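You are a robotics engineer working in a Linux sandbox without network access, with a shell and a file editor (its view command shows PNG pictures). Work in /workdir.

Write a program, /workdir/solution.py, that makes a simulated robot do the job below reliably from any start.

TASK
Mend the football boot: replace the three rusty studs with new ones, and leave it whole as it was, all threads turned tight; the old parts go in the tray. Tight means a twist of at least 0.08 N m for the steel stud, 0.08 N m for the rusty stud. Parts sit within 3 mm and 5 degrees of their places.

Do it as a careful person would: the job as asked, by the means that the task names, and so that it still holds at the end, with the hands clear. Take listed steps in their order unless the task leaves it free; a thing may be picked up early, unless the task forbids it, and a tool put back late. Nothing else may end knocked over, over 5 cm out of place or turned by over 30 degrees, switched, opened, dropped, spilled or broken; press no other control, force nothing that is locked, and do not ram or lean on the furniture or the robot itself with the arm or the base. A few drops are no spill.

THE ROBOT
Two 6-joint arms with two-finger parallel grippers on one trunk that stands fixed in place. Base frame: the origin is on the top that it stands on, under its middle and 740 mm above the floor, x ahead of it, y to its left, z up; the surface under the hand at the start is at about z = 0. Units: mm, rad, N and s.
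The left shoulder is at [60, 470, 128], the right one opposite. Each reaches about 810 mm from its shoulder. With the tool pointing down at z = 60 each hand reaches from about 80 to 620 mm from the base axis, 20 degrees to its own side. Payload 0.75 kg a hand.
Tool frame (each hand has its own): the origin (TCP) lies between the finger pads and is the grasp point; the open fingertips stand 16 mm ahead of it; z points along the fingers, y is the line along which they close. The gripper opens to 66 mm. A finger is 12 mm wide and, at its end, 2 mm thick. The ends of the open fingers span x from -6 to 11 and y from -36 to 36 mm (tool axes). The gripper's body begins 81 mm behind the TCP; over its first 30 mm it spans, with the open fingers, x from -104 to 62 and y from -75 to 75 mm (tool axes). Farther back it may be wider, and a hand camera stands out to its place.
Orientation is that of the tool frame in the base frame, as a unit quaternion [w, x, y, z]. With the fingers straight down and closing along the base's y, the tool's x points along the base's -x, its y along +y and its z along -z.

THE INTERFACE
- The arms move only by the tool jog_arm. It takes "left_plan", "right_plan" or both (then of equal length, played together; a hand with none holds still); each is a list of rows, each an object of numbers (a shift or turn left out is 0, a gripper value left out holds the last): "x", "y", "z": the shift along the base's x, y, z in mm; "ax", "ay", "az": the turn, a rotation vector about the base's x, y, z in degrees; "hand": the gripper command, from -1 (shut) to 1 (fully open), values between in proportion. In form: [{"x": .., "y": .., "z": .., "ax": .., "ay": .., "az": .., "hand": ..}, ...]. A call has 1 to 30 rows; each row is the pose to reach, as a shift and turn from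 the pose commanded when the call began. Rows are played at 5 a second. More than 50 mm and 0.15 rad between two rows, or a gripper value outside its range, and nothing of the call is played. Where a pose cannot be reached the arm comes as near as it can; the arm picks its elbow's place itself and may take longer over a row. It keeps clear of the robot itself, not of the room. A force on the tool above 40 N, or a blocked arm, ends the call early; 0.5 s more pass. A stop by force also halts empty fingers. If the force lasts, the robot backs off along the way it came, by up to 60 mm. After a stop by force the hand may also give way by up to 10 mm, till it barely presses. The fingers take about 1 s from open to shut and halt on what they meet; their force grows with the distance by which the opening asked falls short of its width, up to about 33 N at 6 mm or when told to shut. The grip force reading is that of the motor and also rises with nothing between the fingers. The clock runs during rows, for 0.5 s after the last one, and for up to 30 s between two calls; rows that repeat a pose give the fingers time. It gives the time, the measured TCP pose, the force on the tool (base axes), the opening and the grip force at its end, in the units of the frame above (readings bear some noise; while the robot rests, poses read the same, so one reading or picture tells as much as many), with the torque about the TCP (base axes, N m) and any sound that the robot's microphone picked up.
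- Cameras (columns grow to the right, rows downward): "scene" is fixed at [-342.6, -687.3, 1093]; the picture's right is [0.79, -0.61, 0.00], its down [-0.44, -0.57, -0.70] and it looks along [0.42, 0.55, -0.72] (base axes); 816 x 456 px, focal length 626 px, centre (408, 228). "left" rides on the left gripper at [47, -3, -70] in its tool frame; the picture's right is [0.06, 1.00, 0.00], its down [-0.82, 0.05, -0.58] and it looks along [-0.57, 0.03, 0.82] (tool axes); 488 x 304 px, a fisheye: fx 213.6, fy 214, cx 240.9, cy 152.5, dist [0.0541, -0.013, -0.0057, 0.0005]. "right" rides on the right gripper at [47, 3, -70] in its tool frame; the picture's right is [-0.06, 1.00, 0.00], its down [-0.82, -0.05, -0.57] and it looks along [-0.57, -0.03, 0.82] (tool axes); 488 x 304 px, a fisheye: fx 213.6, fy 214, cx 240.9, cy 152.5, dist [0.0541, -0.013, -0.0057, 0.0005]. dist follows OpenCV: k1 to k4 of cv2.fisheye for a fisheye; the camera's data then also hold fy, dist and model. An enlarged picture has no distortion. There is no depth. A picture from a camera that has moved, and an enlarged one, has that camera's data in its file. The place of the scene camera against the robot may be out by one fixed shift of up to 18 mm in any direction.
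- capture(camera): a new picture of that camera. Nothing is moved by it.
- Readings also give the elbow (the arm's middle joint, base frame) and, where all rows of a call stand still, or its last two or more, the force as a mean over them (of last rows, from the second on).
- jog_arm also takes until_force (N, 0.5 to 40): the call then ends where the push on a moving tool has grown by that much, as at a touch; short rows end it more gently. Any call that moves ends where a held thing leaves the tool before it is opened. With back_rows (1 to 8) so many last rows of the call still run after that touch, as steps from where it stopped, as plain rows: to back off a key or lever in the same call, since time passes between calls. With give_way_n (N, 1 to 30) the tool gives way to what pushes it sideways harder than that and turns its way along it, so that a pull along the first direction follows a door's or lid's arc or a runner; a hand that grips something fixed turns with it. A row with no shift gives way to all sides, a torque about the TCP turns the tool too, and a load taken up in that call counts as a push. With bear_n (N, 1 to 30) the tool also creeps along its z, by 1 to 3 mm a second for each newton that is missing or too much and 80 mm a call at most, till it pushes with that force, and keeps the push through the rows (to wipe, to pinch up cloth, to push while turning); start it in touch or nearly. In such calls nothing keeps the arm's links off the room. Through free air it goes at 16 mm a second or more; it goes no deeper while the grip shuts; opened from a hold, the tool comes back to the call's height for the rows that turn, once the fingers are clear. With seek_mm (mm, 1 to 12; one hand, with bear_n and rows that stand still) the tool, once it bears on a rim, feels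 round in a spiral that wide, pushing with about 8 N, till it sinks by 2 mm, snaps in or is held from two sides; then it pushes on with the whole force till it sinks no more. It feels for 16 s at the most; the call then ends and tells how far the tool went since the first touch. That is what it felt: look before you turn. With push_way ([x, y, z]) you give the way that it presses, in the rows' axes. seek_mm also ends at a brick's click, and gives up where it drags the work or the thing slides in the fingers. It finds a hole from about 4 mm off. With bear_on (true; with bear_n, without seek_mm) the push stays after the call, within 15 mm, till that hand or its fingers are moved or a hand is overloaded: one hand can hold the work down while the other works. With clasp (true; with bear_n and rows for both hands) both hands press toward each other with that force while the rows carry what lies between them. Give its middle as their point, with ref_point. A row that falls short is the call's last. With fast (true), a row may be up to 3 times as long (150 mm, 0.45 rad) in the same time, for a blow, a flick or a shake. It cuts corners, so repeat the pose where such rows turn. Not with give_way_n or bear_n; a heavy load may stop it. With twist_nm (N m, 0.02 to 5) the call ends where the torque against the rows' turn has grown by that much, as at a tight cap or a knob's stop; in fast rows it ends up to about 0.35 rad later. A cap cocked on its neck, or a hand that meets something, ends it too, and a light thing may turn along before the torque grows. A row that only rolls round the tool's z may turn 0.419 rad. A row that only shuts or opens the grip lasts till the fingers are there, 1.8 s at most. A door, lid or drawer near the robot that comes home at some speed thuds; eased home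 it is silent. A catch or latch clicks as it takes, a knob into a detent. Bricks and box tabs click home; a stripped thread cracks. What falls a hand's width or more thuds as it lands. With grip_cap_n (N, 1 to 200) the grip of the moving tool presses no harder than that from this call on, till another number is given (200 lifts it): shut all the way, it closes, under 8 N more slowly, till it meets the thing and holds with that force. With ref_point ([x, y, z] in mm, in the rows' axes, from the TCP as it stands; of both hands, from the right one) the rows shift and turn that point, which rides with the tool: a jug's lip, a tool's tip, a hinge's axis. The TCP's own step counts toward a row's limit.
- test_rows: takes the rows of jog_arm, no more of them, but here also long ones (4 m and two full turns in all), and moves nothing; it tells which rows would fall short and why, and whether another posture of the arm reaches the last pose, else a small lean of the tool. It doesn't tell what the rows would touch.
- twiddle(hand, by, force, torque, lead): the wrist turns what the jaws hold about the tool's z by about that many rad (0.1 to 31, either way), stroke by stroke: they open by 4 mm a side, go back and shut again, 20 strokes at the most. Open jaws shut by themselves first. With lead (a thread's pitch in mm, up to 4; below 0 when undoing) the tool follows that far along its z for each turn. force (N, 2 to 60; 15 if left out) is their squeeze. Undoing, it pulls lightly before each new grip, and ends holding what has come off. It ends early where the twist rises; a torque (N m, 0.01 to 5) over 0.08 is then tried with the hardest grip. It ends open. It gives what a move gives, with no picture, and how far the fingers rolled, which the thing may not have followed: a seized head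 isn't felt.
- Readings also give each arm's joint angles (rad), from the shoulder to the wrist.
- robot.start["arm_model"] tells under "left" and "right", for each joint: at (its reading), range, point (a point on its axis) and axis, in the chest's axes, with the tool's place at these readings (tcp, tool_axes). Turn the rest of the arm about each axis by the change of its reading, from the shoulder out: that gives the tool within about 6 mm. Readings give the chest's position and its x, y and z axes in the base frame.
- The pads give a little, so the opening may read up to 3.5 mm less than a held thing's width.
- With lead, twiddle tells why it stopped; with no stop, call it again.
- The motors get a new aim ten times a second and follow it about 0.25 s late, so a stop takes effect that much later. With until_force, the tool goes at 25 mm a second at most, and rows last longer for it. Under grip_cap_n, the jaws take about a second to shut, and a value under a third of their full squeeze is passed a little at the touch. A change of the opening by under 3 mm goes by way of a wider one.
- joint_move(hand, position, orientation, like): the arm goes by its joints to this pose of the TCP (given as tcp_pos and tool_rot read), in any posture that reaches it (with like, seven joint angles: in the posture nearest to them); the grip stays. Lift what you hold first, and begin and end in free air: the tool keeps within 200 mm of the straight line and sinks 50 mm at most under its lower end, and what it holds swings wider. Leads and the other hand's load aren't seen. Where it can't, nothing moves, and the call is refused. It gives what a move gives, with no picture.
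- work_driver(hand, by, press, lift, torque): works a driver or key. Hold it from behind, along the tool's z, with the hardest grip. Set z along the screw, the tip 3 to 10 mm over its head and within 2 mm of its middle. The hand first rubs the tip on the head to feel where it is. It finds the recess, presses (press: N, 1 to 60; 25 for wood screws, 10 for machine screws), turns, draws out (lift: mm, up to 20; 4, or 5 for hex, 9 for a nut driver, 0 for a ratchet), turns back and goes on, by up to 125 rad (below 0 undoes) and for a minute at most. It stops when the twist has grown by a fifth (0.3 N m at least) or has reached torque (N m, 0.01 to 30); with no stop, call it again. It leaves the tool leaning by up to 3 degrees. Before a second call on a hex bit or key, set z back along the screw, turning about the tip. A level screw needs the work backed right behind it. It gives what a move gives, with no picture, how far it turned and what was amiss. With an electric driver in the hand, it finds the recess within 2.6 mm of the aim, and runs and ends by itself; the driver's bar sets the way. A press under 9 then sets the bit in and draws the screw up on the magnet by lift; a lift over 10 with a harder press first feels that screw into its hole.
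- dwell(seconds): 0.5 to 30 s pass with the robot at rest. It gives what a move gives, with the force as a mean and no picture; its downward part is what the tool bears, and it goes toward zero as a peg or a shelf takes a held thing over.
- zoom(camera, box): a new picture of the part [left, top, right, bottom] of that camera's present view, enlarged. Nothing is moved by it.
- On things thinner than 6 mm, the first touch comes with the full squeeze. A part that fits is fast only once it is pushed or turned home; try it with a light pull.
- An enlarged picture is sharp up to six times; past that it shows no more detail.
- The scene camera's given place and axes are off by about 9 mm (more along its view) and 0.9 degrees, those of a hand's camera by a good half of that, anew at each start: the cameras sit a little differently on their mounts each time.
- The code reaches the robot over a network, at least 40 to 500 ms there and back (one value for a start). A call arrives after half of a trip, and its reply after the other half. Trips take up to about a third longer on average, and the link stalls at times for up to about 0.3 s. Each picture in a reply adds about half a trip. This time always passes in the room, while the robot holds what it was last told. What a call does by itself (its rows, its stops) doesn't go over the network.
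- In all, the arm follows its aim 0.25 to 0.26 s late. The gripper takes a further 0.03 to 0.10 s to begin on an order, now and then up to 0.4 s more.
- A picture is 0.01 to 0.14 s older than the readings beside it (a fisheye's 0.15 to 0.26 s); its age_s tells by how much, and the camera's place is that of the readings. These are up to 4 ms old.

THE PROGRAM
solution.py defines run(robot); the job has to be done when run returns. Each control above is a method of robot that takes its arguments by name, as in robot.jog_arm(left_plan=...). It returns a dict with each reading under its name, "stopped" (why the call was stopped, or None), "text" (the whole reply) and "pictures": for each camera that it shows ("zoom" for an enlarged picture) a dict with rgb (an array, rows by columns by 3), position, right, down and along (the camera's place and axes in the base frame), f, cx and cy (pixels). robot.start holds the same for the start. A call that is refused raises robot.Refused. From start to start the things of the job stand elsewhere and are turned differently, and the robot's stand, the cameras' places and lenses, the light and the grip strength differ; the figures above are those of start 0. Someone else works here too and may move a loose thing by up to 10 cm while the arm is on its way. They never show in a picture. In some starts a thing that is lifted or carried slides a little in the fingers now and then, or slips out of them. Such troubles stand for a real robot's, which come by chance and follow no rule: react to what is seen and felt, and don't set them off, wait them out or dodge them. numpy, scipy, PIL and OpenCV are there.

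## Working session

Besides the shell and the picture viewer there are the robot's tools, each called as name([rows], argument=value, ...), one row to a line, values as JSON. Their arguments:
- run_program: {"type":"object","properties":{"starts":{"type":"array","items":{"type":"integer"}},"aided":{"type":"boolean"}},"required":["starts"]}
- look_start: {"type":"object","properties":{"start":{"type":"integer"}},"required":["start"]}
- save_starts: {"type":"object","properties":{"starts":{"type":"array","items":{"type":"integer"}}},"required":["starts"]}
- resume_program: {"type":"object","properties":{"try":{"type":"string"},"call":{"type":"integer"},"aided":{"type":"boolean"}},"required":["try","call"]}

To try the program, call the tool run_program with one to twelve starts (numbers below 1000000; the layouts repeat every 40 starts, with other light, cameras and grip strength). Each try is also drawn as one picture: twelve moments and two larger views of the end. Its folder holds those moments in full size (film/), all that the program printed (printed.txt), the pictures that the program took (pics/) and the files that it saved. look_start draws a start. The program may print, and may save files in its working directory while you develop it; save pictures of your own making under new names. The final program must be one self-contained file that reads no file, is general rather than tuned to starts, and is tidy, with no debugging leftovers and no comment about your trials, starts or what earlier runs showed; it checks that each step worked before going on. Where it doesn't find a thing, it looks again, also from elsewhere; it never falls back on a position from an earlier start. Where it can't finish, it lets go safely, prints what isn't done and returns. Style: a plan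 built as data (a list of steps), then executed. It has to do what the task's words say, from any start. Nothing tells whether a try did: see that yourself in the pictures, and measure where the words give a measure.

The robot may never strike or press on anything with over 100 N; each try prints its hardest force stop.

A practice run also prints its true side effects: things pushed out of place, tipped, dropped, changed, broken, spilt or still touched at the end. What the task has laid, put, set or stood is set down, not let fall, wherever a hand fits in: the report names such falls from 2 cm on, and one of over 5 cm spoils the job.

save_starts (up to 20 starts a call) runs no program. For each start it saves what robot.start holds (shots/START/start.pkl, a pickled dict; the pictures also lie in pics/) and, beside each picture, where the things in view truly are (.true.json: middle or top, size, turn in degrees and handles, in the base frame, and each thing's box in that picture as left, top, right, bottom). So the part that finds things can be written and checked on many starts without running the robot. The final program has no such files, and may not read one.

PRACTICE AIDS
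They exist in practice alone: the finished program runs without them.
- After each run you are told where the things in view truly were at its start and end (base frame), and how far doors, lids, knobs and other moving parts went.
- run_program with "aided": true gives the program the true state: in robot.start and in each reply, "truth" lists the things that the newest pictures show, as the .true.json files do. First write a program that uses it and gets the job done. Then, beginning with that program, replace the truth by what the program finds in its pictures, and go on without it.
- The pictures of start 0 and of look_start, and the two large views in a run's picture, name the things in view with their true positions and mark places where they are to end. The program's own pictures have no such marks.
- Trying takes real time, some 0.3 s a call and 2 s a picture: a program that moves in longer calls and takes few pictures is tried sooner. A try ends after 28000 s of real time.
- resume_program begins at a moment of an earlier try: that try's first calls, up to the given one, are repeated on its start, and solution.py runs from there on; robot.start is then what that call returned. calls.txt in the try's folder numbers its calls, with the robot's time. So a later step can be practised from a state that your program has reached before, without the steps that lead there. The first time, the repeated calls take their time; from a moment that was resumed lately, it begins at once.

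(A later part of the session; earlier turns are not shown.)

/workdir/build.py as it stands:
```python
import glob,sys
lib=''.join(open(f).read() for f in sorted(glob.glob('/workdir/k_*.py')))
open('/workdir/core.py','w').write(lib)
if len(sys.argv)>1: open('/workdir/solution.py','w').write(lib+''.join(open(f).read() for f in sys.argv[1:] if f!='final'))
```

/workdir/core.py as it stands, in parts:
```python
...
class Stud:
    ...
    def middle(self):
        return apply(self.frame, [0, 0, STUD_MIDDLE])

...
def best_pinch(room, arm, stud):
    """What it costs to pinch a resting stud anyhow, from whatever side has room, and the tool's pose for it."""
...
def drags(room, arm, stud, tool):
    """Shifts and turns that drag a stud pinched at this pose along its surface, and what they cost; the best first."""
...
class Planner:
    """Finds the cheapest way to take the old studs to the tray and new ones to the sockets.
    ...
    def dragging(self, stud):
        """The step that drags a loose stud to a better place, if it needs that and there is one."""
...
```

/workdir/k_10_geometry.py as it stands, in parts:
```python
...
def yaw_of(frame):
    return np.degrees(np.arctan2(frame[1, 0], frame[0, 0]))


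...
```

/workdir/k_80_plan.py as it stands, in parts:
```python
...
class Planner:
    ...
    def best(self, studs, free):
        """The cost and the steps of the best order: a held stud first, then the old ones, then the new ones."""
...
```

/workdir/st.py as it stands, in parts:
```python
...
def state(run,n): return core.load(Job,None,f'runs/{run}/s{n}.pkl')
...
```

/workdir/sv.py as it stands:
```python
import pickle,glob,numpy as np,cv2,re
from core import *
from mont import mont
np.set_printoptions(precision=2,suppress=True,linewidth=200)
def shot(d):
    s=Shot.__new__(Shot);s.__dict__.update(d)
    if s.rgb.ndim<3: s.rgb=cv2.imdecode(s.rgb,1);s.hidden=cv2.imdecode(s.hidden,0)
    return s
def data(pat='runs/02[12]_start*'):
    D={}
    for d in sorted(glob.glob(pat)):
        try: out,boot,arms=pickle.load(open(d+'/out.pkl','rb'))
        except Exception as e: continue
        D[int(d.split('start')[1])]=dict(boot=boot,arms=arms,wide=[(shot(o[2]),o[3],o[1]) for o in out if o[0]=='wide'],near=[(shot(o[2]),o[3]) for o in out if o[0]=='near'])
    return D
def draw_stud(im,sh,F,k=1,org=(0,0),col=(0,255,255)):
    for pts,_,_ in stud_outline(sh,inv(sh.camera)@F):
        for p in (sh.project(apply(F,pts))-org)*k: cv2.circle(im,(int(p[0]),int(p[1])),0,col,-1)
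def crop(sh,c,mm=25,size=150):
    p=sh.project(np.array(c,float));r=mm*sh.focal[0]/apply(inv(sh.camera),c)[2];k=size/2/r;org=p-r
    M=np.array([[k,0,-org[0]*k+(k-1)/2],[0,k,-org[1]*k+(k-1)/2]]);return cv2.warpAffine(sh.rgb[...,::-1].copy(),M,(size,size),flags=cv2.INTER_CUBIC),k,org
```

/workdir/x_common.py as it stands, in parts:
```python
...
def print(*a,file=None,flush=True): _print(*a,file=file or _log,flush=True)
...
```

```bash
cd /workdir && cat k_80*.py k_90*.py; cat x_5.py x_dbg.py
```

```text
# ---------------------------------------------------------------------------------------------
# The plan: a list of steps, each a verb of Hands with its arguments.
# ---------------------------------------------------------------------------------------------

class Planner:
    """Finds the cheapest way to take the old studs to the tray and new ones to the sockets.

    Where one arm cannot do it all, it stands the stud in a bare socket and the other arm goes on.
    Costs are tables with a row for each arm and a column for each of SLANTS; a last column is for a stud now held.
    """

    TRAY, HANDOVER, AWKWARD, ASIDE, LEFT_UNDONE = "tray", 6.0, 18.0, 25.0, 1000.0

    def __init__(self, room, arms):
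        self.arms = arms
        self.open = [k for k in range(len(SOCKETS)) if not (room.stud_in(k) and room.stud_in(k).done)]
        self.studs = [stud for stud in room.studs + [arm.stud for arm in arms] if stud and not stud.done]
        self.free = frozenset(room.bare_sockets())
        self.present, self.room = room, copy.copy(room)
        full = self.room
        full.studs = [stud for stud in room.studs if stud.socket not in self.open]
        full.studs += [Stud(room.standing_in(k), False, k) for k in self.open]
        self.costs, self.turning = {}, {}
        for k in self.open:
            self.costs[k] = self.gripping(full.stud_in(k))
            self.turning[k] = np.array([cost_of(full, arm, turning_pose(arm, room.standing_in(k, 0), np.linspace(-1, 1, 13) * STROKE / 2),
                                                full.stud_in(k)).max() for arm in arms])
        self.costs[self.TRAY] = np.array([[np.inf if room.tray is None else
                                           layings(full, arm, HOLDS[0], apply(room.tray, TRAY_PLACES))[1].min()] for arm in arms])
        for stud in self.studs:
            self.costs[stud] = self.first_grip(stud)

    def gripping(self, stud, frame=None):
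        frame, room = stud.frame if frame is None else frame, self.present if stud.on_sole else self.room
        holds = [np.concatenate([HOLDS, [HOLDS[0] if arm.hold is None else arm.hold]]) for arm in self.arms]
        return np.array([reaches(room, arm, frame, some, stud)[1].min(axis=1) for arm, some in zip(self.arms, holds)])

    def first_grip(self, stud):
        cost, holder = np.full((len(self.arms), len(SLANTS) + 1), np.inf), self.holder(stud)
        if holder is not None:
            cost[self.arms.index(holder), -1] = 0 if stud.rusty or holds_squarely(holder.hold) else np.inf
        elif stud.threaded:
            cost[:, 0] = self.turning[stud.socket]
        else:
            cost[:, :-1] = (self.gripping(stud) if stud.socket is None else self.costs[stud.socket])[:, :-1]
        return cost

    def holder(self, stud):
        return next((arm for arm in self.arms if arm.stud is stud), None)

    def leg(self, stud, source, goal):
        """Carries a stud from where it is, or from a socket, to a socket or the tray."""
        cost = self.costs[source] + self.costs[goal]
        if source is not stud:
            cost[:, -1] = np.inf
        row, column = np.unravel_index(cost.argmin(), cost.shape)
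        arm = self.arms[row]
        steps = [("lay_in_tray", arm) if goal == self.TRAY else ("put_in", arm, goal)]
        if source is stud and stud.threaded:
            steps.insert(0, ("unscrew", arm, stud.socket))
        elif column < len(SLANTS):
            steps.insert(0, ("pick", arm, stud, SLANTS[column]))
        return cost.min() + self.HANDOVER, steps

    def route(self, stud, goal, free):
        """The cost and the steps of the best way for one stud, by way of any of the free sockets."""
        routes = [(0.0, [])] if goal == stud.socket else []
        for count in range(3):
            for between in itertools.permutations(free, count):
                stops = (stud, *between, goal)
                costs, steps = zip(*(self.leg(stud, a, b) for a, b in zip(stops, stops[1:])))
                routes.append((sum(costs), sum(steps, [])))
        cost, steps = min(routes, key=lambda route: route[0])
        if goal == self.TRAY:
            return cost, steps
        return cost + self.turning[goal].min(), steps + [("screw_in", self.arms[self.turning[goal].argmin()], goal)]

    def best(self, studs, free):
        """The cost and the steps of the best order: a held stud first, then the old ones, then the new ones."""
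        first = [stud for stud in studs if self.holder(stud)] or [stud for stud in studs if stud.rusty] or studs
        plans = [] if first else [(self.LEFT_UNDONE * len(free), [])]
        for stud in first:
            others, sockets = [other for other in studs if other is not stud], free | {stud.socket} - {None}
            for goal in [self.TRAY] if stud.rusty else sockets:
                cost, steps = self.route(stud, goal, sockets - {goal})
                if np.isfinite(cost):
                    more_cost, more_steps = self.best(others, sockets - {goal})
                    plans.append((cost + more_cost, steps + more_steps))
            if not plans:
                more_cost, more_steps = self.best(others, free)
                plans.append((self.LEFT_UNDONE + more_cost, [("lay_aside", self.holder(stud))] if self.holder(stud) else more_steps))
        return min(plans, key=lambda plan: plan[0])

    def first_legs(self, stud, grips):
        """What the cheapest way on costs after each way of gripping a loose stud. It may be laid aside at a price."""
        goals = [self.TRAY, *self.free] if stud.rusty else self.open
        onward = functools.reduce(np.minimum, (self.costs[goal] for goal in goals), self.ASIDE)
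        return (grips + onward)[:, :-1] + self.HANDOVER

    def dragging(self, stud):
        """The step that drags a loose stud to a better place, if it needs that and there is one."""
        room = self.present if stud.on_sole else self.room
        least, steps = min(self.first_legs(stud, self.costs[stud]).min(), self.LEFT_UNDONE), []
        if least > self.AWKWARD + self.ASIDE * stud.on_sole:
            (cost, tool), arm = min(((best_pinch(room, arm, stud), arm) for arm in self.arms), key=lambda entry: entry[0][0])
            moves, costs = drags(room, arm, stud, tool) if np.isfinite(cost) else ([], [])
            for move, more in zip(moves[:8], costs):
                after = self.first_legs(stud, self.gripping(stud, moved_by(tool, move) @ inv(tool) @ stud.frame)).min()
                if (cost + more) / 2 + min(after, 50) < least:
                    least, steps = (cost + more) / 2 + min(after, 50), [("drag", arm, stud, tool, move)]
        return steps

    def taking_up(self, stud):
        """The step that picks a loose stud up; where it goes is planned when it is in the hand."""
        cost = self.first_legs(stud, self.costs[stud])
        row, column = np.unravel_index(cost.argmin(), cost.shape)
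        return [("pick", self.arms[row], stud, SLANTS[column])] if np.isfinite(cost.min()) else []

    def steps(self):
        """The whole plan; or just its first step, where the rest depends on how that turns out."""
        loose = [stud for stud in self.studs if stud.socket is None and (stud.rusty or self.open or stud.on_sole)]
        if any(map(self.holder, self.studs)):
            loose = []
        for stud in sorted(loose, key=lambda stud: not stud.on_sole):
            steps = self.dragging(stud) or stud.on_sole and self.taking_up(stud)
            if steps:
                return steps
        return self.best(self.studs, self.free)[1] or next(filter(None, map(self.taking_up, loose)), [])


# ---------------------------------------------------------------------------------------------
# The job.
# ---------------------------------------------------------------------------------------------

OPENING_STEPS = [("ready",), ("find_boot",), ("learn_arms",), ("survey",), ("count_old",)]
CLOSING_STEPS = [("recount_tray",)]
MOST_PLANS = 40


class Job(Hands):

    def __init__(self, robot):
        super().__init__(robot)
        self.old_count = None
        self.counted = False     # whether the tray has been gone over since the last piece of work
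        self.chance = np.random.default_rng(0)

    def count_old(self):
        self.old_count = sum(stud.rusty for stud in self.room.studs)
        self.last_seen = self.room.boot[:3, 3]

    def recount_tray(self):
        """Forgets what the tray was seen to hold, and looks again."""
        if self.room.tray is not None:
            self.room.studs = [stud for stud in self.room.studs if not stud.in_tray]
            self.seen_in_tray, self.last_seen = 0, self.room.tray[:3, 3]
        self.search()
        self.counted = True

    def missing(self):
        """How many old and how many new studs are not accounted for."""
        studs = [stud for stud in self.room.studs + [arm.stud for arm in self.arms] if stud is not None]
        old = self.seen_in_tray + sum(stud.rusty and not stud.in_tray for stud in studs)
        return max(0, self.old_count - old), max(0, len(SOCKETS) - sum(not stud.rusty for stud in studs))

    def search(self):
        """Looks over the table and the sole, first near the last mishap, till all that is needed has been found."""
        table = [[x, y, 0] for x in (110, 250, 390) for y in range(-480, 361, 140)]
        sole = apply(self.room.boot, [[0, y, SOLE_TOP] for y in (-90, -30, 30, 90)])
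        places = np.vstack([table, sole])
        places[:, :2] += self.chance.uniform(-30, 30, (len(places), 2))
        places = np.vstack([self.last_seen * [1, 1, 0], places])
        for place in places[np.argsort(norm(places - self.last_seen))]:
            if self.room.tray is not None and not any(self.missing()):
                return
            for arm in sorted(self.arms, key=lambda arm: norm(arm.chain.shoulder - place) - 150 * (arm in self.out)):
                if self.look_down_at(arm, place, 330 - 0.6 * place[2]):
                    break

    def back_out(self):
        """After a mishap: notes a stud that is gone from the fingers, and takes the hands out of tight places."""
        for arm in self.out:
            arm.take_aim()
            if arm.stud is not None and not self.holds_stud(arm):
                self.last_seen = apply(arm.tool, TIP * UP)
                arm.stud = arm.hold = self.attempt = None
            if arm.stud is None and 12 < arm.opening < OPENING - 2:
                arm.grip(OPENING)
            ways = [backed_off(arm.tool, HOVER), shifted(arm.tool, HOVER * UP)][::1 if arm.stud is None else -1]
            now, *gaps = self.room.clearance(arm, arm.joints_for(np.array([arm.tool, *ways])), arm.opening, load=arm.hold)
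            ways = [way for way, gap in zip(ways, gaps) if gap > np.clip(now, -20, 5)]
            if now < 20 and ways:
                arm.slide(ways[0], 10)
        if self.attempt is not None:
            self.room.shunned.append(self.attempt)
        self.attempt = None

    def plan(self):
        """The steps to take next, from what is known now; none when nothing is left that can be done."""
        if self.old_count is None:
            return OPENING_STEPS
        self.search()
        steps = Planner(self.room, self.arms).steps()
        self.counted &= not steps
        return steps or ([] if self.counted else CLOSING_STEPS)

    def execute(self, steps):
        for verb, *arguments in steps:
            DBG('step', self.arms[0], self, verb, arguments)
            getattr(self, verb)(*arguments)
            self.attempt = None

    def work(self):
        """Plans and executes; after any mishap it backs out and plans anew."""
        mishap = False
        for _ in range(MOST_PLANS):
            try:
                if mishap:
                    mishap = False
                    self.back_out()
                steps = self.plan()
                DBG('plan', self.arms[0], steps)
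                if not steps:
                    return
                self.execute(steps)
            except Exception as trouble:
                print("Planning anew:", trouble)
                DBG('TROUBLE', self.arms[0], trouble)
                mishap = True

    def clear_hands(self):
        """Sets down what is still held, and takes both arms aside."""
        steps = [("back_out",)] + [("lay_aside", arm) for arm in self.arms if arm.stud is not None]
        for step in steps + [("park", arm) for arm in self.arms]:
            try:
                self.execute([step])
            except Exception as trouble:
                print("While clearing the hands:", trouble)

    def report(self):
        if self.old_count is None:
            return print("Not done: the boot was not made out, and nothing was changed.")
        studs = [self.room.stud_in(socket) for socket in range(len(SOCKETS))]
        faults = [(sum(stud is None for stud in studs), "sockets are empty"),
                  (sum(stud.rusty for stud in studs if stud), "old studs are still in the boot"),
                  (sum(not stud.rusty and not stud.tight for stud in studs if stud), "new studs are not tight"),
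                  (self.old_count - self.seen_in_tray, "old studs are not seen in the tray")]
        faults = [f"{count} {fault}" for count, fault in faults if count > 0]
        print("Not done: " + ", ".join(faults) if faults else "Done: the new studs are tight and the old ones lie in the tray.")


def run(robot):
    job = Job(robot)
    job.work()
    job.clear_hands()
    job.report()
_run=run
def run(robot):
    try: _run(Spy(robot))
    except Exception: P(traceback.format_exc());_print('CRASH')
    dump()

import pickle,os,time,traceback
np.set_printoptions(precision=1,suppress=True,linewidth=220)
_log=open('log.txt','w');_print=print;_n=[0];_shots=[]
def P(*a): _print(*a,file=_log,flush=True)
class Spy:
    def __init__(s,robot): s._r=robot;s.start=robot.start;s.Refused=robot.Refused;s.n=0;s.truth=[];s.time=0
    def __getattr__(s,k):
        f=getattr(s._r,k)
        def g(**kw):
            r=f(**kw);s.n+=1;s.truth=r.get('truth',s.truth);s.time=r.get('time',s.time)
            ex=[l for l in r['text'].split('\n') if l and not l.startswith(('left','right','chest','time','truth','stops so far'))]
            ex=[e[:150] for e in ex if e!=r.get('stopped')];st=r.get('stopped') or ''
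            if k!='zoom' and (ex or st and 'as was asked' not in st and 'amount asked' not in st): P('   !',s.n,k,st[:170],ex)
            return r
        return g
def near_truth(arm,p,r=45):
    return [(t['name'][0],t['centre'],t['yaw'],t['tilt']) for t in arm.robot.truth if 'stud' in t['name'] and norm(np.array(t['centre'])-p)<r]
def keep(kind,im):
    _n[0]+=1;os.makedirs('d',exist_ok=True);cv2.imwrite('d/%03d_%s.jpg'%(_n[0],kind),im,[1,92]);return _n[0]
def dots(im,shot,frame,edges,k):
    for pts,_,_ in edges:
        for p in shot.pixels(apply(frame,pts)):
            if shot.sees(p): cv2.circle(im,(int(p[0]*k),int(p[1]*k)),0,(0,255,255) if k==1 else (0,0,255),-1)
def DBG(kind,arm,*a):
    head='%d t%.0f %s %s'%(arm.robot.n,arm.robot.time,arm.name[0],kind)
    if kind=='fix':
        shot,seen,share,cov,tight,room=a;f=inv(seen@arm.mount);im=shot.rgb[...,::-1].copy()
        dots(im,shot,f,boot_outline(shot,f,tight,room.bare_sockets() if room.studs else ()),1);n=keep(kind,im)
        P(head,'#%d'%n,'%.2f'%share,pose_gap(arm.tool,room.boot@seen),np.sqrt(np.diag(cov)).round(2).tolist())
        _shots.append((n,kind,slim(shot),dict(seen=seen,tool=arm.tool,mount=arm.mount,boot=room.boot,hold=arm.hold,tight=tight,bare=room.bare_sockets(),truth=arm.robot.truth)))
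    elif kind in('stud','held'):
        shot,sure,frame=a;f=inv(shot.camera)@frame;im=shot.rgb[...,::-1].copy();dots(im,shot,f,stud_outline(shot,f),1);n=keep(kind,im);m=apply(frame,[0,0,13]);h=inv(arm.tool)@frame
        P(head,'#%d'%n,'%.2f'%sure,m,'tilt %.1f'%angle(frame[:3,2],UP),*(['band',apply(h,[0,0,10.5]),'slant %.1f side %.1f'%(slant_of(h),np.degrees(h[1,2]))] if kind=='held' else []),near_truth(arm,m,25))
        _shots.append((n,kind,slim(shot),dict(frame=frame,tool=arm.tool,mount=arm.mount,hold=arm.hold,truth=arm.robot.truth)))
    elif kind=='at':
        tag,tool=a;T=arm.tool;p=pose(place=[0,0,TIP])
        P(head,tag,pose_gap(tool@p,T@p)[:3],'q7 %.2f w %.1f'%(arm.joints[5],arm.opening),'F',arm.force,'Mz %.2f'%(arm.moment@T[:3,2]),near_truth(arm,apply(T,[0,0,TIP]),30))
    elif kind=='wide':
        shot,room=a;n=keep(kind,shot.rgb[...,::-1]);P(head,'#%d'%n);_shots.append((n,kind,slim(shot),dict(tray=room.tray,boot=room.boot,truth=arm.robot.truth,hold=arm.hold)))
    elif kind=='step':
        b,verb,args=a;P('=====',head,stepname((verb,*args)))
        if b.room.surveyed and verb not in('park','back_out'): save(b,'s%d'%arm.robot.n)
    elif kind=='rolled':
        if abs(a[1])>.09 or abs(arm.joints[5])<2.7: DBG('at',arm,'rolled',a[0])
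    elif kind=='lag':
        if not arm.stopped and (norm(a[0][:3])>14 or norm(a[0][3:])>6) or arm.stopped=='it fell short': P(head,a[0],arm.stopped)
    elif kind=='TROUBLE':
        P(head,a[0])
        if not isinstance(a[0],Trouble): P(traceback.format_exc());_print('BUG')
    elif kind=='plan': P(head,'; '.join(stepname(x) for x in a[0]))
    else: P(head,*a)
def stepname(st): return ' '.join((a.name[0] if isinstance(a,Arm) else str(a.middle.round()) if isinstance(a,Stud) else 'T%s'%a[:3,2].round(1) if np.ndim(a)==2 else str(a)) for a in st)
def slim(shot):
    d=dict(shot.__dict__);d['rgb']=cv2.imencode('.png',shot.rgb)[1];d['hidden']=cv2.imencode('.png',shot.hidden)[1];return d
def dump(): pickle.dump(_shots,open('shots.pkl','wb'))
def save(b,tag):
    st=dict(b.__dict__);keepers=[(a,a.robot) for a in b.arms]
    for a in b.arms: a.robot=None
    open(tag+'.pkl','wb').write(pickle.dumps(_plain(st)))
    for a,r in keepers: a.robot=r
def _plain(o,memo=None):
    memo={} if memo is None else memo
    if id(o) in memo: return memo[id(o)]
    if type(o).__name__ in('Arm','Room','Stud','Shot','Kinematics'):
        d=memo[id(o)]={'__c':type(o).__name__};d.update({k:_plain(v,memo) for k,v in o.__dict__.items()});return d
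    if isinstance(o,dict): return {k:_plain(v,memo) for k,v in o.items()}
    if isinstance(o,(list,tuple)): return type(o)(_plain(v,memo) for v in o)
    return o
def _rich(o,memo):
    if id(o) in memo: return memo[id(o)]
    if isinstance(o,dict) and '__c' in o:
        c=globals()[o['__c']];x=memo[id(o)]=c.__new__(c);x.__dict__.update({k:_rich(v,memo) for k,v in o.items() if k!='__c'});return x
    if isinstance(o,dict): return {k:_rich(v,memo) for k,v in o.items()}
    if isinstance(o,(list,tuple)): return type(o)(_rich(v,memo) for v in o)
    return o
def load(cls,robot,f):
    b=cls.__new__(cls);b.__dict__.update(_rich(pickle.load(open(f,'rb')),{}))
    for a in b.arms:
        a.robot=robot
        if robot is not None: a.note(robot.start);a.take_aim()
    return b
```

```bash
cd /workdir && cat pl.py && cat st.py && cat lg.sh && cat x_9.py && cat x_6.py
```

```text
from feas import *
def name(st): return ' '.join((a.name[0] if isinstance(a,Arm) else 's' if isinstance(a,Stud) else 'T%s'%a[:3,2].round(1) if np.ndim(a)==2 else str(a)) for a in st).replace('lay_in_tray','TRAY').replace('unscrew','U').replace('screw_in','S').replace('put_in','in')
rng=np.random.default_rng(int(sys.argv[1]))
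for s in map(int,sys.argv[2:]) if len(sys.argv)>2 else range(40):
    arms,room,loose=world(s);arms=arms[::-1];room.block=room.boot@pose(place=[20,-275,0])
    for t in loose: room.studs.append(Stud(resting(t['centre'][:2]+[0],rng.uniform(0,360),min(RESTING_TILTS,key=lambda a:abs(a-t['tilt']))),False))
    t=time.time();p=Planner(room,arms);steps=p.steps();c=0
    print(s,len(loose),room.tray is not None,'%.0f %.1fs'%(c,time.time()-t),'; '.join(name(x) for x in steps))
from sv import *
import core
exec(open('x_dbg.py').read().replace("_log=open('log.txt','w')","_log=None"),core.__dict__)
def state(run,n): return core.load(Job,None,f'runs/{run}/s{n}.pkl')
def shots(run): return {n:(k,shot(d),e) for n,k,d,e in pickle.load(open(f'runs/{run}/shots.pkl','rb'))}
#!/bin/bash
# lg.sh run from to [filter-out]
awk -v a=$2 -v b=$3 '{n=($1=="=====")?$2:($1=="!")?$2:$1; if(n+0==n) cur=n; if(cur>=a&&cur<=b) print}' runs/$1/log.txt | grep -v -e "box block" -e "^ *! [0-9]* [a-z_]*  *..stops so far"  -e "box tray 0.00" ${4:+-e "$4"} | sed 's/  */ /g; s/\] \[[0-9]*\.[0-9]*, .*\]$/]/; s/\.0\([],)]\)/\1/g; s/q7 [^ ]* //' | cut -c1-${W:-175}
def run(robot):
    robot=Spy(robot);out=[]
    try:
        b=Job(robot);b.execute(OPENING_STEPS);room=b.room;rng=np.random.default_rng(int(room.boot[0,3]*1000))
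        def truth(): return [t for t in robot.capture(camera='scene')['truth'] if 'stud' in t['name']]
        def drop(arm,place,h):
            stud=arm.stud;tool=cheapest(*reaches(room,arm,shifted(place,25*UP),arm.hold[None]))
            b.travel(arm,arm.joints_for(shifted(tool,20*UP)))
            b.see_held(arm);boot=b.fix(arm)[1]
            if boot is not None: place=boot@inv(room.boot)@place
            tool=lined_up(arm.tool,arm.hold,shifted(place,h*UP));arm.slide(tool,10)
            arm.grip(26);arm.grip(26);arm.stud=arm.hold=None;arm.slide(shifted(arm.tool,40*UP),10);b.park(arm)
            P('DROP',stud.rusty,place[:3,3],h,[(t['name'][0],t['centre'],t['tilt']) for t in truth() if not(t['centre'][2]==164 and t['tilt']==0)])
        def views():
            mid=apply(room.boot,[0,0,SOLE_TOP])
            for arm,x,y in ((b.arms[0],-20,-70),(b.arms[0],60,20),(b.arms[1],-30,90)):
                if not b.look_from(arm,mid,np.r_[mid[:2]+[x,y],385]): continue
                arm.grip(FULL_OPENING);shot,boot=b.fix(arm)
                if shot is None: P('nofix');continue
                T=[t for t in robot.truth if 'stud' in t['name']]
                near=[]
                for p in [np.array(t['centre'],float)+off for t in T if t['centre'][2]>140 and not(t['centre'][2]==164 and t['tilt']==0)]+[apply(boot,seat(k)+[0,0,13]) for k in room.bare_sockets()]:
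                    near.append((p,slim(arm.look_at(p+30*np.vstack([np.eye(3),-np.eye(3)]),0))))
                out.append(dict(shot=slim(shot),boot=boot,bare=room.bare_sockets(),truth=T,near=near,tint=arm.table_tint,off=off))
        h=max((t['centre'] for t in truth() if 'rusty' in t['name']),key=lambda c:c[1]);off=room.boot[:3,3]-[h[0]-21,h[1]-95,0];P('off',off)
        pl=Planner(room,b.arms);k=2;arm=b.arms[int(pl.turning[k].argmin())]
        b.unscrew(arm,k);drop(arm,room.standing_in(k),rng.choice([5,14,30]))
        for stud in [s for s in room.studs if s.socket is None]:
            try:
                c=pl.gripping(stud)[:,:-1]+pl.costs[2][:,:-1];r,col=np.unravel_index(c.argmin(),c.shape)
                if c.min()>9: continue
                b.pick(b.arms[r],stud,SLANTS[col])
                xy=[(0,-68),(0,45),(0,-5),(0,-115),(-5,65)][rng.integers(5)]
                drop(b.arms[r],room.boot@pose(place=[*xy,150]),rng.choice([3,8,20,40]))
            except Trouble as t: P('TROUBLE',t);b.back_out()
        views()
    except Exception: P(traceback.format_exc());_print('CRASH')
    pickle.dump(out,open('out.pkl','wb'))
def run(robot):
    robot=Spy(robot)
    try:
        b=load(Job,robot,'/workdir/runs/026_start0/s236.pkl');room=b.room;arm=b.arms[0];socket=5
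        tool = cheapest(*reaches(room, arm, room.standing_in(socket), arm.hold[None]))
        b.travel(arm, arm.joints_for(shifted(tool, HOVER * UP)))
        for off in [(0,0),(1.5,0),(0,2.5),(3.5,0),(0,-4),(-5,0),(4,4),(0,7),(0,0)]:
            P('OFFSET',off)
            for height in (12,4):
                b.see_held(arm);boot=b.socket_fix(arm,socket)
                tool = lined_up(arm.tool, arm.hold, shifted(room.standing_in(socket, THREAD_LENGTH + height, boot),[*off,0]))
                arm.slide(tool, 10)
            arm.settle(tool, 0.8, point=arm.hold[:3, 3])
            arm.slide(shifted(tool, -7 * UP), 3)
            DBG('at', arm, 'pressed', shifted(tool, -4 * UP))
            P('yield',b.yields(arm))
            arm.take_aim()
            DBG('at', arm, 'relaxed', shifted(tool, -4 * UP))
            arm.slide(shifted(arm.tool, 12 * UP), 4)
    except Exception: P(traceback.format_exc())
    dump()
```

```bash
cd /workdir && python3 build.py && time python3 pl.py 0 2>&1 | cut -c1-260
```

```text
0 3 True 0 6.2s U l 2; TRAY l; U r 1; in r 2; pick l s 0; TRAY l; U l 5; TRAY l; pick r s -38; in r 5; S l 5; pick r s 0; in r 1; S r 1; pick r s 0; in r 2; S l 2
1 3 True 0 11.0s drag r s T[ 0.1  0.2 -1. ] [-35.9   9.5   0.    0.    0.    6.7]
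2 3 True 0 5.8s U l 2; TRAY l; U r 1; in r 2; pick l s 0; TRAY l; U l 5; TRAY l; pick r s -10; in r 1; S r 1; pick r s 0; in r 2; S l 2; pick l s 0; in l 5; S l 5
3 3 True 0 6.1s U r 1; TRAY r; U r 2; TRAY r; U l 5; TRAY l; pick r s 0; in r 1; S r 1; pick l s -30; in l 5; S l 5; pick r s 0; in r 2; S r 2
4 3 True 0 5.8s U l 2; TRAY l; U r 1; in r 2; pick l s 0; TRAY l; U l 5; TRAY l; pick r s 0; in r 1; S r 1; pick r s 0; in r 2; S l 2; pick l s -10; in l 5; S l 5
5 3 True 0 10.2s drag r s T[ 0. -0. -1.] [-44.2 -54.1  -0.    0.   -0.   29.5]
6 3 True 0 5.8s U r 2; in r 2; pick l s 10; TRAY l; U r 1; in r 2; pick l s 10; TRAY l; U l 5; TRAY l; pick r s 0; in r 1; S r 1; pick l s -20; in l 5; S l 5; pick r s 0; in r 2; S r 2
7 3 True 0 5.4s U l 5; TRAY l; U r 2; in r 2; pick l s -30; TRAY l; U r 1; in r 2; pick l s -30; TRAY l; pick r s 0; in r 1; S r 1; pick r s 0; in r 2; S r 2; pick r s -10; in r 5; S l 5
8 3 True 0 5.5s U l 1; TRAY l; U l 2; TRAY l; U l 5; TRAY l; pick l s -20; in l 5; S l 5; pick r s -10; in r 1; S l 1; pick l s -10; in l 2; S l 2
9 3 True 0 5.4s U r 2; in r 2; pick l s 10; TRAY l; U r 1; in r 2; pick l s 10; TRAY l; U l 5; TRAY l; pick r s 0; in r 1; S r 1; pick r s 0; in r 2; S r 2; pick r s -38; in r 5; S l 5
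10 3 True 0 5.5s U r 1; TRAY r; U l 2; TRAY l; U l 5; TRAY l; pick r s 0; in r 2; S l 2; pick l s 0; in l 5; S l 5; pick r s -78; in r 1; S r 1
11 3 True 0 5.0s U l 2; TRAY l; U r 1; in r 1; pick l s -10; TRAY l; U l 5; TRAY l; pick r s 0; in r 1; S r 1; pick r s -68; in r 5; S l 5; pick r s -10; in r 2; S l 2
12 3 True 0 5.4s U r 2; in r 2; pick l s -10; TRAY l; U r 1; in r 2; pick l s -10; TRAY l; U l 5; TRAY l; pick r s -38; in r 2; S r 2; pick r s 0; in r 1; S r 1; pick l s -10; in l 5; S l 5
13 3 True 0 11.9s drag l s T[-0.4 -0.1 -0.9] [87.1 85.3  0.  -0.  -0.   1.4]
14 3 True 0 5.3s U r 2; in r 2; pick l s -10; TRAY l; U r 1; in r 2; pick l s -10; TRAY l; U l 5; TRAY l; pick r s -30; in r 5; S l 5; pick r s 0; in r 1; S r 1; pick r s 0; in r 2; S r 2
15 2 True 0 8.3s U r 2; in r 2; pick l s -10; TRAY l; U r 1; in r 2; pick l s -10; TRAY l; U l 5; TRAY l; pick r s -20; in r 2; S r 2
16 3 True 0 5.8s U l 2; TRAY l; U r 1; in r 2; pick l s 0; TRAY l; U l 5; TRAY l; pick r s 0; in r 1; S r 1; pick r s -38; in r 5; S l 5; pick r s 0; in r 2; S r 2
17 2 True 0 5.3s U r 2; in r 2; pick l s -10; TRAY l; U r 1; in r 2; pick l s -10; TRAY l; U l 5; TRAY l; pick r s 0; in r 1; S r 1; pick r s -78; in r 2; S r 2
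18 3 True 0 5.2s U r 2; in r 2; pick l s -30; TRAY l; U r 1; in r 2; pick l s -30; TRAY l; U l 5; TRAY l; pick r s 10; in r 5; S l 5; pick r s -30; in r 2; S r 2; pick r s 0; in r 1; S r 1
19 3 True 0 11.0s drag r s T[-0.1 -0.1 -1. ] [77.6 38.8 -0.   0.  -0.  50.7]
20 2 True 0 5.4s U r 2; in r 2; pick l s -20; TRAY l; U l 5; TRAY l; U r 1; in r 2; pick l s -20; TRAY l; pick r s 0; in r 1; S r 1; pick r s 0; in r 2; S r 2
21 3 True 0 5.6s U r 1; TRAY r; U r 2; TRAY r; U l 5; TRAY l; pick r s 0; in r 1; S r 1; pick r s -20; in r 2; S r 2; pick r s 38; in r 5; S l 5
22 3 True 0 10.9s drag l s T[ 0.4  0.  -0.9] [-67.9  71.1   0.   -0.    0.  -28.9]
23 3 False 0 3.1s pick r s 0
24 3 True 0 5.5s U l 5; TRAY l; U r 2; in r 2; pick l s 10; TRAY l; U r 1; in r 2; pick l s 10; TRAY l; pick r s 0; in r 1; S r 1; pick r s 0; in r 2; S r 2; pick r s -20; in r 5; S l 5
25 3 True 0 5.8s U l 1; TRAY l; U l 5; TRAY l; U l 2; TRAY l; pick r s -10; in r 2; S l 2; pick r s 0; in r 1; S r 1; pick l s -38; in l 5; S l 5
26 3 True 0 11.2s drag l s T[ 0.3  0.1 -1. ] [-99.3  34.3   0.   -0.    0.  -48.8]
27 3 True 0 4.8s U r 2; in r 2; pick l s -30; TRAY l; U r 1; in r 2; pick l s -30; TRAY l; U l 5; TRAY l; pick r s 0; in r 1; S r 1; pick r s -10; in r 5; S l 5; pick r s -78; in r 2; S r 2
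28 3 False 0 3.3s pick r s 0
29 3 True 0 9.9s drag r s T[-0.1 -0.  -1. ] [ 30.8 -21.6  -0.    0.    0.  -23.2]
30 3 False 0 3.6s pick r s 0
31 3 True 0 8.9s drag r s T[-0.   0.1 -1. ] [66.8  0.7 -0.  -0.  -0.   8.8]
32 3 True 0 12.5s drag r s T[-0.   0.3 -1. ] [-102.5    3.5   -0.     0.    -0.    27.5]
33 3 True 0 5.3s U r 1; TRAY r; U l 5; TRAY l; U r 2; TRAY r; pick r s -10; in r 1; S r 1; pick r s -20; in r 5; S l 5; pick r s 0; in r 2; S r 2
34 3 True 0 5.6s U r 1; TRAY r; U l 2; TRAY l; U l 5; TRAY l; pick r s -10; in r 2; S l 2; pick l s -38; in l 5; S l 5; pick r s 0; in r 1; S r 1
35 3 True 0 5.3s U r 1; TRAY r; U l 2; TRAY l; U l 5; TRAY l; pick r s -30; in r 5; S l 5; pick r s 0; in r 2; S l 2; pick r s -10; in r 1; S r 1
36 3 True 0 8.6s drag r s T[-0.1 -0.  -1. ] [ 8.7 13.8  0.  -0.   0.   2.8]
37 3 True 0 5.6s U l 2; TRAY l; U r 1; in r 2; pick l s 0; TRAY l; U l 5; TRAY l; pick r s -38; in r 5; S l 5; pick r s -30; in r 2; S r 2; pick r s 0; in r 1; S r 1
38 3 True 0 5.4s U r 2; in r 2; pick l s -10; TRAY l; U r 1; in r 2; pick l s -10; TRAY l; U l 5; TRAY l; pick r s -30; in r 5; S l 5; pick r s 0; in r 1; S r 1; pick r s 0; in r 2; S r 2
39 3 True 0 5.6s U r 1; TRAY r; U r 2; TRAY r; U l 5; TRAY l; pick l s -30; in l 5; S l 5; pick r s 0; in r 1; S r 1; pick r s 10; in r 2; S r 2
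real	4m28.679s
user	7m33.487s
sys	0m6.825s
```

```bash
cd /workdir && python3 - <<'E'
import re
p='k_80_plan.py';s=open(p).read()
s=s.replace("""        return self.best(self.studs, self.free)[1] or next(filter(None, map(self.taking_up, loose)), [])
""","""        wanted = [stud for stud in loose if (self.room.tray is not None if stud.rusty else self.free)]
        return self.best(self.studs, self.free)[1] or next(filter(None, map(self.taking_up, wanted)), [])
""")
open(p,'w').write(s)
E
python3 build.py x_dbg.py x_5.py && python3 -c "import solution"
```

```text
(no output)
```

run_program(starts=[8,14,20,28,30,39], aided=true)

```text
start 8: the program ran to its end; ended at 924 s after 559 calls; force stops 0; side effects: none; picture: runs/036_start8/film.png
truly, at the start (base frame, mm): steel stud middle [219.0, 210.0, 164.0], turned -90.0 degrees; steel stud middle [317.0, 103.0, 13.0], turned 21.0 degrees; steel stud middle [133.0, -248.0, 13.0], turned 133.0 degrees; steel stud middle [268.0, 75.0, 164.0], turned -90.0 degrees; steel stud middle [218.0, 20.0, 164.0], turned -90.0 degrees; steel stud middle [185.0, -53.0, 13.0], turned -9.0 degrees; rusty stud middle [261.0, 210.0, 164.0], turned -90.0 degrees; rusty stud middle [213.0, 75.0, 164.0], turned -90.0 degrees; rusty stud middle [267.0, 20.0, 164.0], turned -90.0 degrees; scrap tray top [239.0, 364.0, 4.0], turned -79.0 degrees; tray middle [239.0, 364.0, 14.0], turned -79.0 degrees; leaflet middle [509.0, -180.0, 133.0], turned -100.0 degrees
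truly, at the end (base frame, mm): steel stud middle [219.0, 210.0, 164.0], turned -90.0 degrees; steel stud middle [261.0, 210.0, 164.0], turned -51.0 degrees; steel stud middle [267.0, 20.0, 164.0], turned 41.0 degrees; steel stud middle [268.0, 75.0, 164.0], turned -90.0 degrees; steel stud middle [218.0, 20.0, 164.0], turned -90.0 degrees; steel stud middle [213.0, 75.0, 164.0], turned -43.0 degrees; rusty stud middle [242.0, 350.0, 14.0], turned 22.0 degrees; rusty stud middle [233.0, 412.0, 16.0], turned 3.0 degrees; rusty stud middle [234.0, 374.0, 15.0], turned -139.0 degrees; scrap tray top [239.0, 364.0, 4.0], turned -80.0 degrees; tray middle [239.0, 364.0, 14.0], turned -80.0 degrees; leaflet middle [509.0, -180.0, 133.0], turned -100.0 degrees
Planning anew: a stud is not where it was
Done: the new studs are tight and the old ones lie in the tray.

start 14: the program ran to its end; ended at 1034 s after 583 calls; force stops 0; side effects: none; picture: runs/036_start14/film.png
truly, at the start (base frame, mm): steel stud middle [269.0, 110.0, 164.0], turned -90.0 degrees; steel stud middle [374.0, -123.0, 13.0], turned 40.0 degrees; steel stud middle [216.0, -297.0, 13.0], turned 65.0 degrees; steel stud middle [318.0, -25.0, 164.0], turned -90.0 degrees; steel stud middle [268.0, -80.0, 164.0], turned -90.0 degrees; steel stud middle [200.0, -173.0, 13.0], turned -168.0 degrees; rusty stud middle [311.0, 110.0, 164.0], turned -90.0 degrees; rusty stud middle [263.0, -25.0, 164.0], turned -90.0 degrees; rusty stud middle [317.0, -80.0, 164.0], turned -90.0 degrees; scrap tray top [208.0, 275.0, 4.0], turned -121.0 degrees; tray middle [208.0, 275.0, 14.0], turned -121.0 degrees; leaflet middle [554.0, -313.0, 133.0], turned -85.0 degrees
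truly, at the end (base frame, mm): steel stud middle [269.0, 110.0, 164.0], turned -90.0 degrees; steel stud middle [311.0, 110.0, 164.0], turned 43.0 degrees; steel stud middle [263.0, -25.0, 164.0], turned 119.0 degrees; steel stud middle [318.0, -25.0, 164.0], turned -90.0 degrees; steel stud middle [268.0, -80.0, 164.0], turned -90.0 degrees; steel stud middle [317.0, -80.0, 164.0], turned -79.0 degrees; rusty stud middle [192.0, 244.0, 17.0], turned 123.0 degrees; rusty stud middle [226.0, 268.0, 14.0], turned -107.0 degrees; rusty stud middle [197.0, 307.0, 14.0], turned 86.0 degrees; scrap tray top [209.0, 274.0, 4.0], turned -121.0 degrees; tray middle [209.0, 274.0, 14.0], turned -121.0 degrees; leaflet middle [554.0, -313.0, 133.0], turned -85.0 degrees
Done: the new studs are tight and the old ones lie in the tray.

start 20: the program ran to its end; ended at 804 s after 546 calls; force stops 0; side effects: none; picture: runs/036_start20/film.png
truly, at the start (base frame, mm): steel stud middle [269.0, 60.0, 164.0], turned -90.0 degrees; steel stud middle [209.0, -300.0, 13.0], turned 77.0 degrees; steel stud middle [318.0, -75.0, 164.0], turned -90.0 degrees; steel stud middle [268.0, -130.0, 164.0], turned -90.0 degrees; steel stud middle [175.0, -244.0, 13.0], turned -39.0 degrees; rusty stud middle [311.0, 60.0, 164.0], turned -90.0 degrees; rusty stud middle [263.0, -75.0, 164.0], turned -90.0 degrees; rusty stud middle [317.0, -130.0, 164.0], turned -90.0 degrees; scrap tray top [410.0, 167.0, 4.0], turned -79.0 degrees; leaflet middle [510.0, -145.0, 133.0], turned -91.0 degrees; tray middle [410.0, 167.0, 14.0], turned -79.0 degrees
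truly, at the end (base frame, mm): steel stud middle [269.0, 60.0, 164.0], turned -90.0 degrees; steel stud middle [369.0, -46.0, 13.0], turned 38.0 degrees; steel stud middle [263.0, -75.0, 164.0], turned 179.0 degrees; steel stud middle [318.0, -75.0, 164.0], turned -90.0 degrees; steel stud middle [268.0, -130.0, 164.0], turned -90.0 degrees; steel stud middle [317.0, -130.0, 164.0], turned 129.0 degrees; rusty stud middle [419.0, 144.0, 15.0], turned 121.0 degrees; rusty stud middle [426.0, 182.0, 13.0], turned 122.0 degrees; rusty stud middle [411.0, 166.0, 16.0], turned -38.0 degrees; scrap tray top [411.0, 166.0, 4.0], turned -79.0 degrees
Not done: 1 sockets are empty

start 28: the program ran to its end; ended at 916 s after 520 calls; force stops 0; side effects: none; picture: runs/036_start28/film.png
truly, at the start (base frame, mm): steel stud middle [269.0, 60.0, 164.0], turned -90.0 degrees; steel stud middle [200.0, -341.0, 13.0], turned 119.0 degrees; steel stud middle [218.0, -446.0, 13.0], turned 117.0 degrees; steel stud middle [318.0, -75.0, 164.0], turned -90.0 degrees; steel stud middle [268.0, -130.0, 164.0], turned -90.0 degrees; steel stud middle [227.0, -392.0, 13.0], turned -155.0 degrees; rusty stud middle [311.0, 60.0, 164.0], turned -90.0 degrees; rusty stud middle [263.0, -75.0, 164.0], turned -90.0 degrees; rusty stud middle [317.0, -130.0, 164.0], turned -90.0 degrees; scrap tray top [232.0, 171.0, 4.0], turned -171.0 degrees; leaflet middle [496.0, -281.0, 133.0], turned -82.0 degrees
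truly, at the end (base frame, mm): steel stud middle [269.0, 60.0, 164.0], turned -90.0 degrees; steel stud middle [317.0, -130.0, 164.0], turned -135.0 degrees; steel stud middle [311.0, 60.0, 164.0], turned -45.0 degrees; steel stud middle [318.0, -75.0, 164.0], turned -90.0 degrees; steel stud middle [268.0, -130.0, 164.0], turned -90.0 degrees; steel stud middle [263.0, -75.0, 164.0], turned 141.0 degrees; rusty stud middle [246.0, 178.0, 14.0], turned -82.0 degrees; rusty stud middle [210.0, 183.0, 14.0], turned -141.0 degrees; rusty stud middle [209.0, 153.0, 14.0], turned -58.0 degrees; scrap tray top [233.0, 174.0, 4.0], turned -171.0 degrees; leaflet middle [496.0, -281.0, 133.0], turned -82.0 degrees; tray middle [233.0, 174.0, 14.0], turned -171.0 degrees
Done: the new studs are tight and the old ones lie in the tray.

start 30: the program ran to its end; ended at 1060 s after 589 calls; force stops 0; side effects: none; picture: runs/036_start30/film.png
truly, at the start (base frame, mm): steel stud middle [219.0, 60.0, 164.0], turned -90.0 degrees; steel stud middle [114.0, -240.0, 13.0], turned 171.0 degrees; steel stud middle [151.0, -238.0, 13.0], turned 124.0 degrees; steel stud middle [268.0, -75.0, 164.0], turned -90.0 degrees; steel stud middle [218.0, -130.0, 164.0], turned -90.0 degrees; steel stud middle [201.0, -203.0, 13.0], turned -34.0 degrees; rusty stud middle [261.0, 60.0, 164.0], turned -90.0 degrees; rusty stud middle [213.0, -75.0, 164.0], turned -90.0 degrees; rusty stud middle [267.0, -130.0, 164.0], turned -90.0 degrees; scrap tray top [344.0, 149.0, 4.0], turned -24.0 degrees; leaflet middle [528.0, -371.0, 133.0], turned -88.0 degrees
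truly, at the end (base frame, mm): steel stud middle [219.0, 60.0, 164.0], turned -90.0 degrees; steel stud middle [267.0, -130.0, 164.0], turned -135.0 degrees; steel stud middle [213.0, -75.0, 164.0], turned -166.0 degrees; steel stud middle [268.0, -75.0, 164.0], turned -90.0 degrees; steel stud middle [218.0, -130.0, 164.0], turned -90.0 degrees; steel stud middle [261.0, 60.0, 164.0], turned -158.0 degrees; rusty stud middle [331.0, 133.0, 14.0], turned -175.0 degrees; rusty stud middle [352.0, 168.0, 14.0], turned -52.0 degrees; rusty stud middle [329.0, 157.0, 13.0], turned -40.0 degrees; scrap tray top [344.0, 148.0, 4.0], turned -24.0 degrees; leaflet middle [528.0, -371.0, 133.0], turned -88.0 degrees
Done: the new studs are tight and the old ones lie in the tray.

start 39: the program ran to its end; ended at 843 s after 530 calls; force stops 0; side effects: none; picture: runs/036_start39/film.png
truly, at the start (base frame, mm): steel stud middle [269.0, 60.0, 164.0], turned -90.0 degrees; steel stud middle [372.0, -17.0, 13.0], turned 90.0 degrees; steel stud middle [359.0, -220.0, 13.0], turned 30.0 degrees; steel stud middle [318.0, -75.0, 164.0], turned -90.0 degrees; steel stud middle [268.0, -130.0, 164.0], turned -90.0 degrees; steel stud middle [228.0, -278.0, 13.0], turned -117.0 degrees; rusty stud middle [311.0, 60.0, 164.0], turned -90.0 degrees; rusty stud middle [263.0, -75.0, 164.0], turned -90.0 degrees; rusty stud middle [317.0, -130.0, 164.0], turned -90.0 degrees; scrap tray top [191.0, 177.0, 4.0], turned -67.0 degrees; tray middle [191.0, 177.0, 14.0], turned -67.0 degrees; leaflet middle [522.0, -172.0, 133.0], turned -96.0 degrees
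truly, at the end (base frame, mm): steel stud middle [269.0, 60.0, 164.0], turned -90.0 degrees; steel stud middle [311.0, 60.0, 164.0], turned 134.0 degrees; steel stud middle [317.0, -130.0, 164.0], turned -72.0 degrees; steel stud middle [318.0, -75.0, 164.0], turned -90.0 degrees; steel stud middle [268.0, -130.0, 164.0], turned -90.0 degrees; steel stud middle [263.0, -75.0, 164.0], turned 144.0 degrees; rusty stud middle [185.0, 194.0, 14.0], turned -145.0 degrees; rusty stud middle [205.0, 171.0, 14.0], turned -37.0 degrees; rusty stud middle [183.0, 169.0, 13.0], turned -64.0 degrees; scrap tray top [192.0, 178.0, 4.0], turned -67.0 degrees; tray middle [192.0, 178.0, 14.0], turned -67.0 degrees; leaflet middle [522.0, -172.0, 133.0], turned -96.0 degrees
Done: the new studs are tight and the old ones lie in the tray.
```

```bash
cd /workdir && grep -e ===== -e TROUBLE -e '   !' -e ' lag ' -e ' plan' runs/036_start20/log.txt | cut -c1-220; W=160 ./lg.sh 036_start20 30 75; grep -e TROUBLE -e '   !' -e ' lag ' runs/036_start{8,14,28,30,39}/log.txt | cut -c1-200
```

```text
0 t0 r plan ready; find_boot; learn_arms; survey; count_old
===== 0 t0 r step ready
===== 8 t9 r step find_boot
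===== 11 t18 r step learn_arms
===== 31 t61 r step survey
===== 55 t91 r step count_old
64 t100 r plan unscrew r 2; put_in r 2; pick l [265. -72. 164.] -20; lay_in_tray l; unscrew r 1; put_in r 2; pick l [ 319. -127.  164.] -20; lay_in_tray l; unscrew l 5; lay_in_tray l; pick r [ 179. -242.   14.] 0; put_in
===== 64 t100 r step unscrew r 2
===== 107 t182 r step put_in r 2
===== 122 t195 r step pick l [265. -72. 169.] -20
===== 138 t216 r step lay_in_tray l
===== 156 t241 r step unscrew r 1
===== 198 t321 r step put_in r 2
===== 214 t337 r step pick l [265. -72. 169.] -20
===== 234 t360 r step lay_in_tray l
===== 258 t390 r step unscrew l 5
===== 329 t494 r step lay_in_tray l
===== 349 t511 r step pick r [ 179. -242.   14.] 0
===== 365 t532 r step put_in r 1
===== 383 t551 r step screw_in r 1
===== 444 t648 r step pick r [ 214. -297.   13.] 0
===== 456 t660 r step put_in r 2
===== 472 t679 r step screw_in r 2
535 t777 r plan recount_tray
===== 535 t777 r step recount_tray
543 t792 r plan 
===== 543 t792 r step back_out
===== 544 t799 r step park r
===== 545 t800 r step park l
31 t61 l fix #8 0.93 [-3.5 -1.5 0.3 0.3 -0.9 -0.7]
===== 31 t61 r step survey
33 t64 l wide #9
33 t64 l box tray 0.65 [410.4 176.8 -2. ]
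34 t64 l stud #10 0.49 [326.5 86.5 9.6] tilt 114.0 []
36 t67 l wide #11
36 t67 l box tray 0.93 [411.4 171.9 2.9]
40 t77 r wide #12
40 t77 r box tray 0.61 [403.5 183.9 0.2]
41 t77 r stud #13 0.52 [366.6 -37.9 10. ] tilt 90.0 [('s', [369, -46, 13], 38, 0)]
42 t77 r stud #14 0.47 [ 176.8 -237.8 9.9] tilt 90.0 [('s', [175, -244, 13], -39, 0)]
43 t77 r stud #15 0.39 [ 211.3 -292.7 11.9] tilt 38.0 [('s', [209, -300, 13], 77, 0)]
45 t82 r wide #16
46 t82 r stud #17 0.94 [ 178.9 -241.7 14.1] tilt 0.0 [('s', [175, -244, 13], -39, 0)]
47 t82 r stud #18 0.95 [ 214. -297.3 13.4] tilt 0.0 [('s', [209, -300, 13], 77, 0)]
49 t86 r wide #19
51 t88 r wide #20
54 t91 r wide #21
55 t91 r stud #22 0.27 [ 239.4 -300.9 11.6] tilt 38.0 []
===== 55 t91 r step count_old
58 t97 r wide #23
61 t100 r wide #24
62 t100 r stud #25 0.36 [361.6 117.8 10.3] tilt 114.0 []
63 t100 r stud #26 0.94 [368.8 -41.2 14.6] tilt 0.0 [('s', [369, -46, 13], 38, 0)]
64 t100 r plan unscrew r 2; put_in r 2; pick l [265. -72. 164.] -20; lay_in_tray l; unscrew r 1; put_in r 2; pick l [ 319. -127. 164.] -20; lay_in_tray l; unscr
===== 64 t100 r step unscrew r 2
67 t111 r fix #27 0.91 [ 1.9 -0.6 -0.5 0.1 -0.1 -1. ]
70 t115 r at eased in [-0. -0.2 -0.1] w 31.9 F [0.6 2.7 1.2] Mz 0.01 [('r', [263, -75, 164], -90, 0)]
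runs/036_start8/log.txt:326 t548 r TROUBLE a stud is not where it was
runs/036_start14/log.txt:202 t382 r lag [ -3.4   4.2 -13.4  -0.9   0.5  -0.1] None
runs/036_start28/log.txt:161 t316 r lag [ -1.8  -2.3 -13.9  -1.8   0.2   0.2] None
runs/036_start28/log.txt:163 t318 r lag [ -1.9  -2.2 -13.8  -1.    0.3   0.1] None
runs/036_start30/log.txt:512 t919 r lag [  4.1  -0.1 -14.8  -1.4   0.5  -0.1] None
runs/036_start39/log.txt:99 t192 r lag [ -0.2  -2.8 -14.   -1.2   0.   -0.1] None
```

```bash
cd /workdir && cat > t16.py <<'E'
from st import *
b=state('036_start20',535);room=b.room
print('boot',room.boot[:3,3],'leaflet',room.leaflet[:3,3],yaw_of(room.leaflet),'tray',room.tray[:3,3])
for s in room.studs: print(s.middle.round(),s.rusty,s.socket,s.done)
p=Planner(room,b.arms);s=[s for s in p.studs if s.socket is None][0]
print(p.costs[s].round(1));print(p.costs[5].round(1))
for arm in b.arms:
    c,t=best_pinch(p.room,arm,s);print(arm.name,c,t[:3,2])
    if np.isfinite(c):
        m,cs=drags(p.room,arm,s,t);print(len(m),cs[:5])
print(p.dragging(s))
E
python3 t16.py
```

```text
boot [291.8 -32.4   0. ] leaflet [ 412.9 -132.2    0. ] -0.21126645109403502 tray [416.7 170.9   0. ]
[ 270. -127.  164.] False 0 True
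[320. -72. 164.] False 3 True
[271.  63. 164.] False 4 True
[369. -41.  15.] False None False
[418. 171.  15.] True None True
[432. 187.  13.] True None True
[425. 149.  14.] True None True
[ 319. -127.  164.] False 1 True
[265. -72. 164.] False 2 True
[[inf inf inf inf inf inf inf inf inf inf inf inf inf inf inf inf inf inf inf inf inf inf inf inf inf inf]
 [inf inf inf inf inf inf inf inf inf inf inf inf inf inf inf inf inf inf inf inf inf inf inf inf inf inf]]
[[ inf  inf  2.3  3.2  4.2  5.4  6.8  8.8 11.1  inf  inf  inf  inf  inf  2.   2.2  2.3  2.5  2.6  2.8  2.9  inf  inf  inf  inf  inf]
 [ 1.6  1.8  2.3  3.2  4.3  5.5  7.   9.  11.2 14.6 20.5  inf  inf  1.8  2.   2.2  2.3  2.5  2.6  2.7  2.8  3.4  5.5  inf  inf  1.6]]
right inf [ 0.5  0.1 -0.8]
left inf [ 0.5  0.1 -0.8]
[]
```

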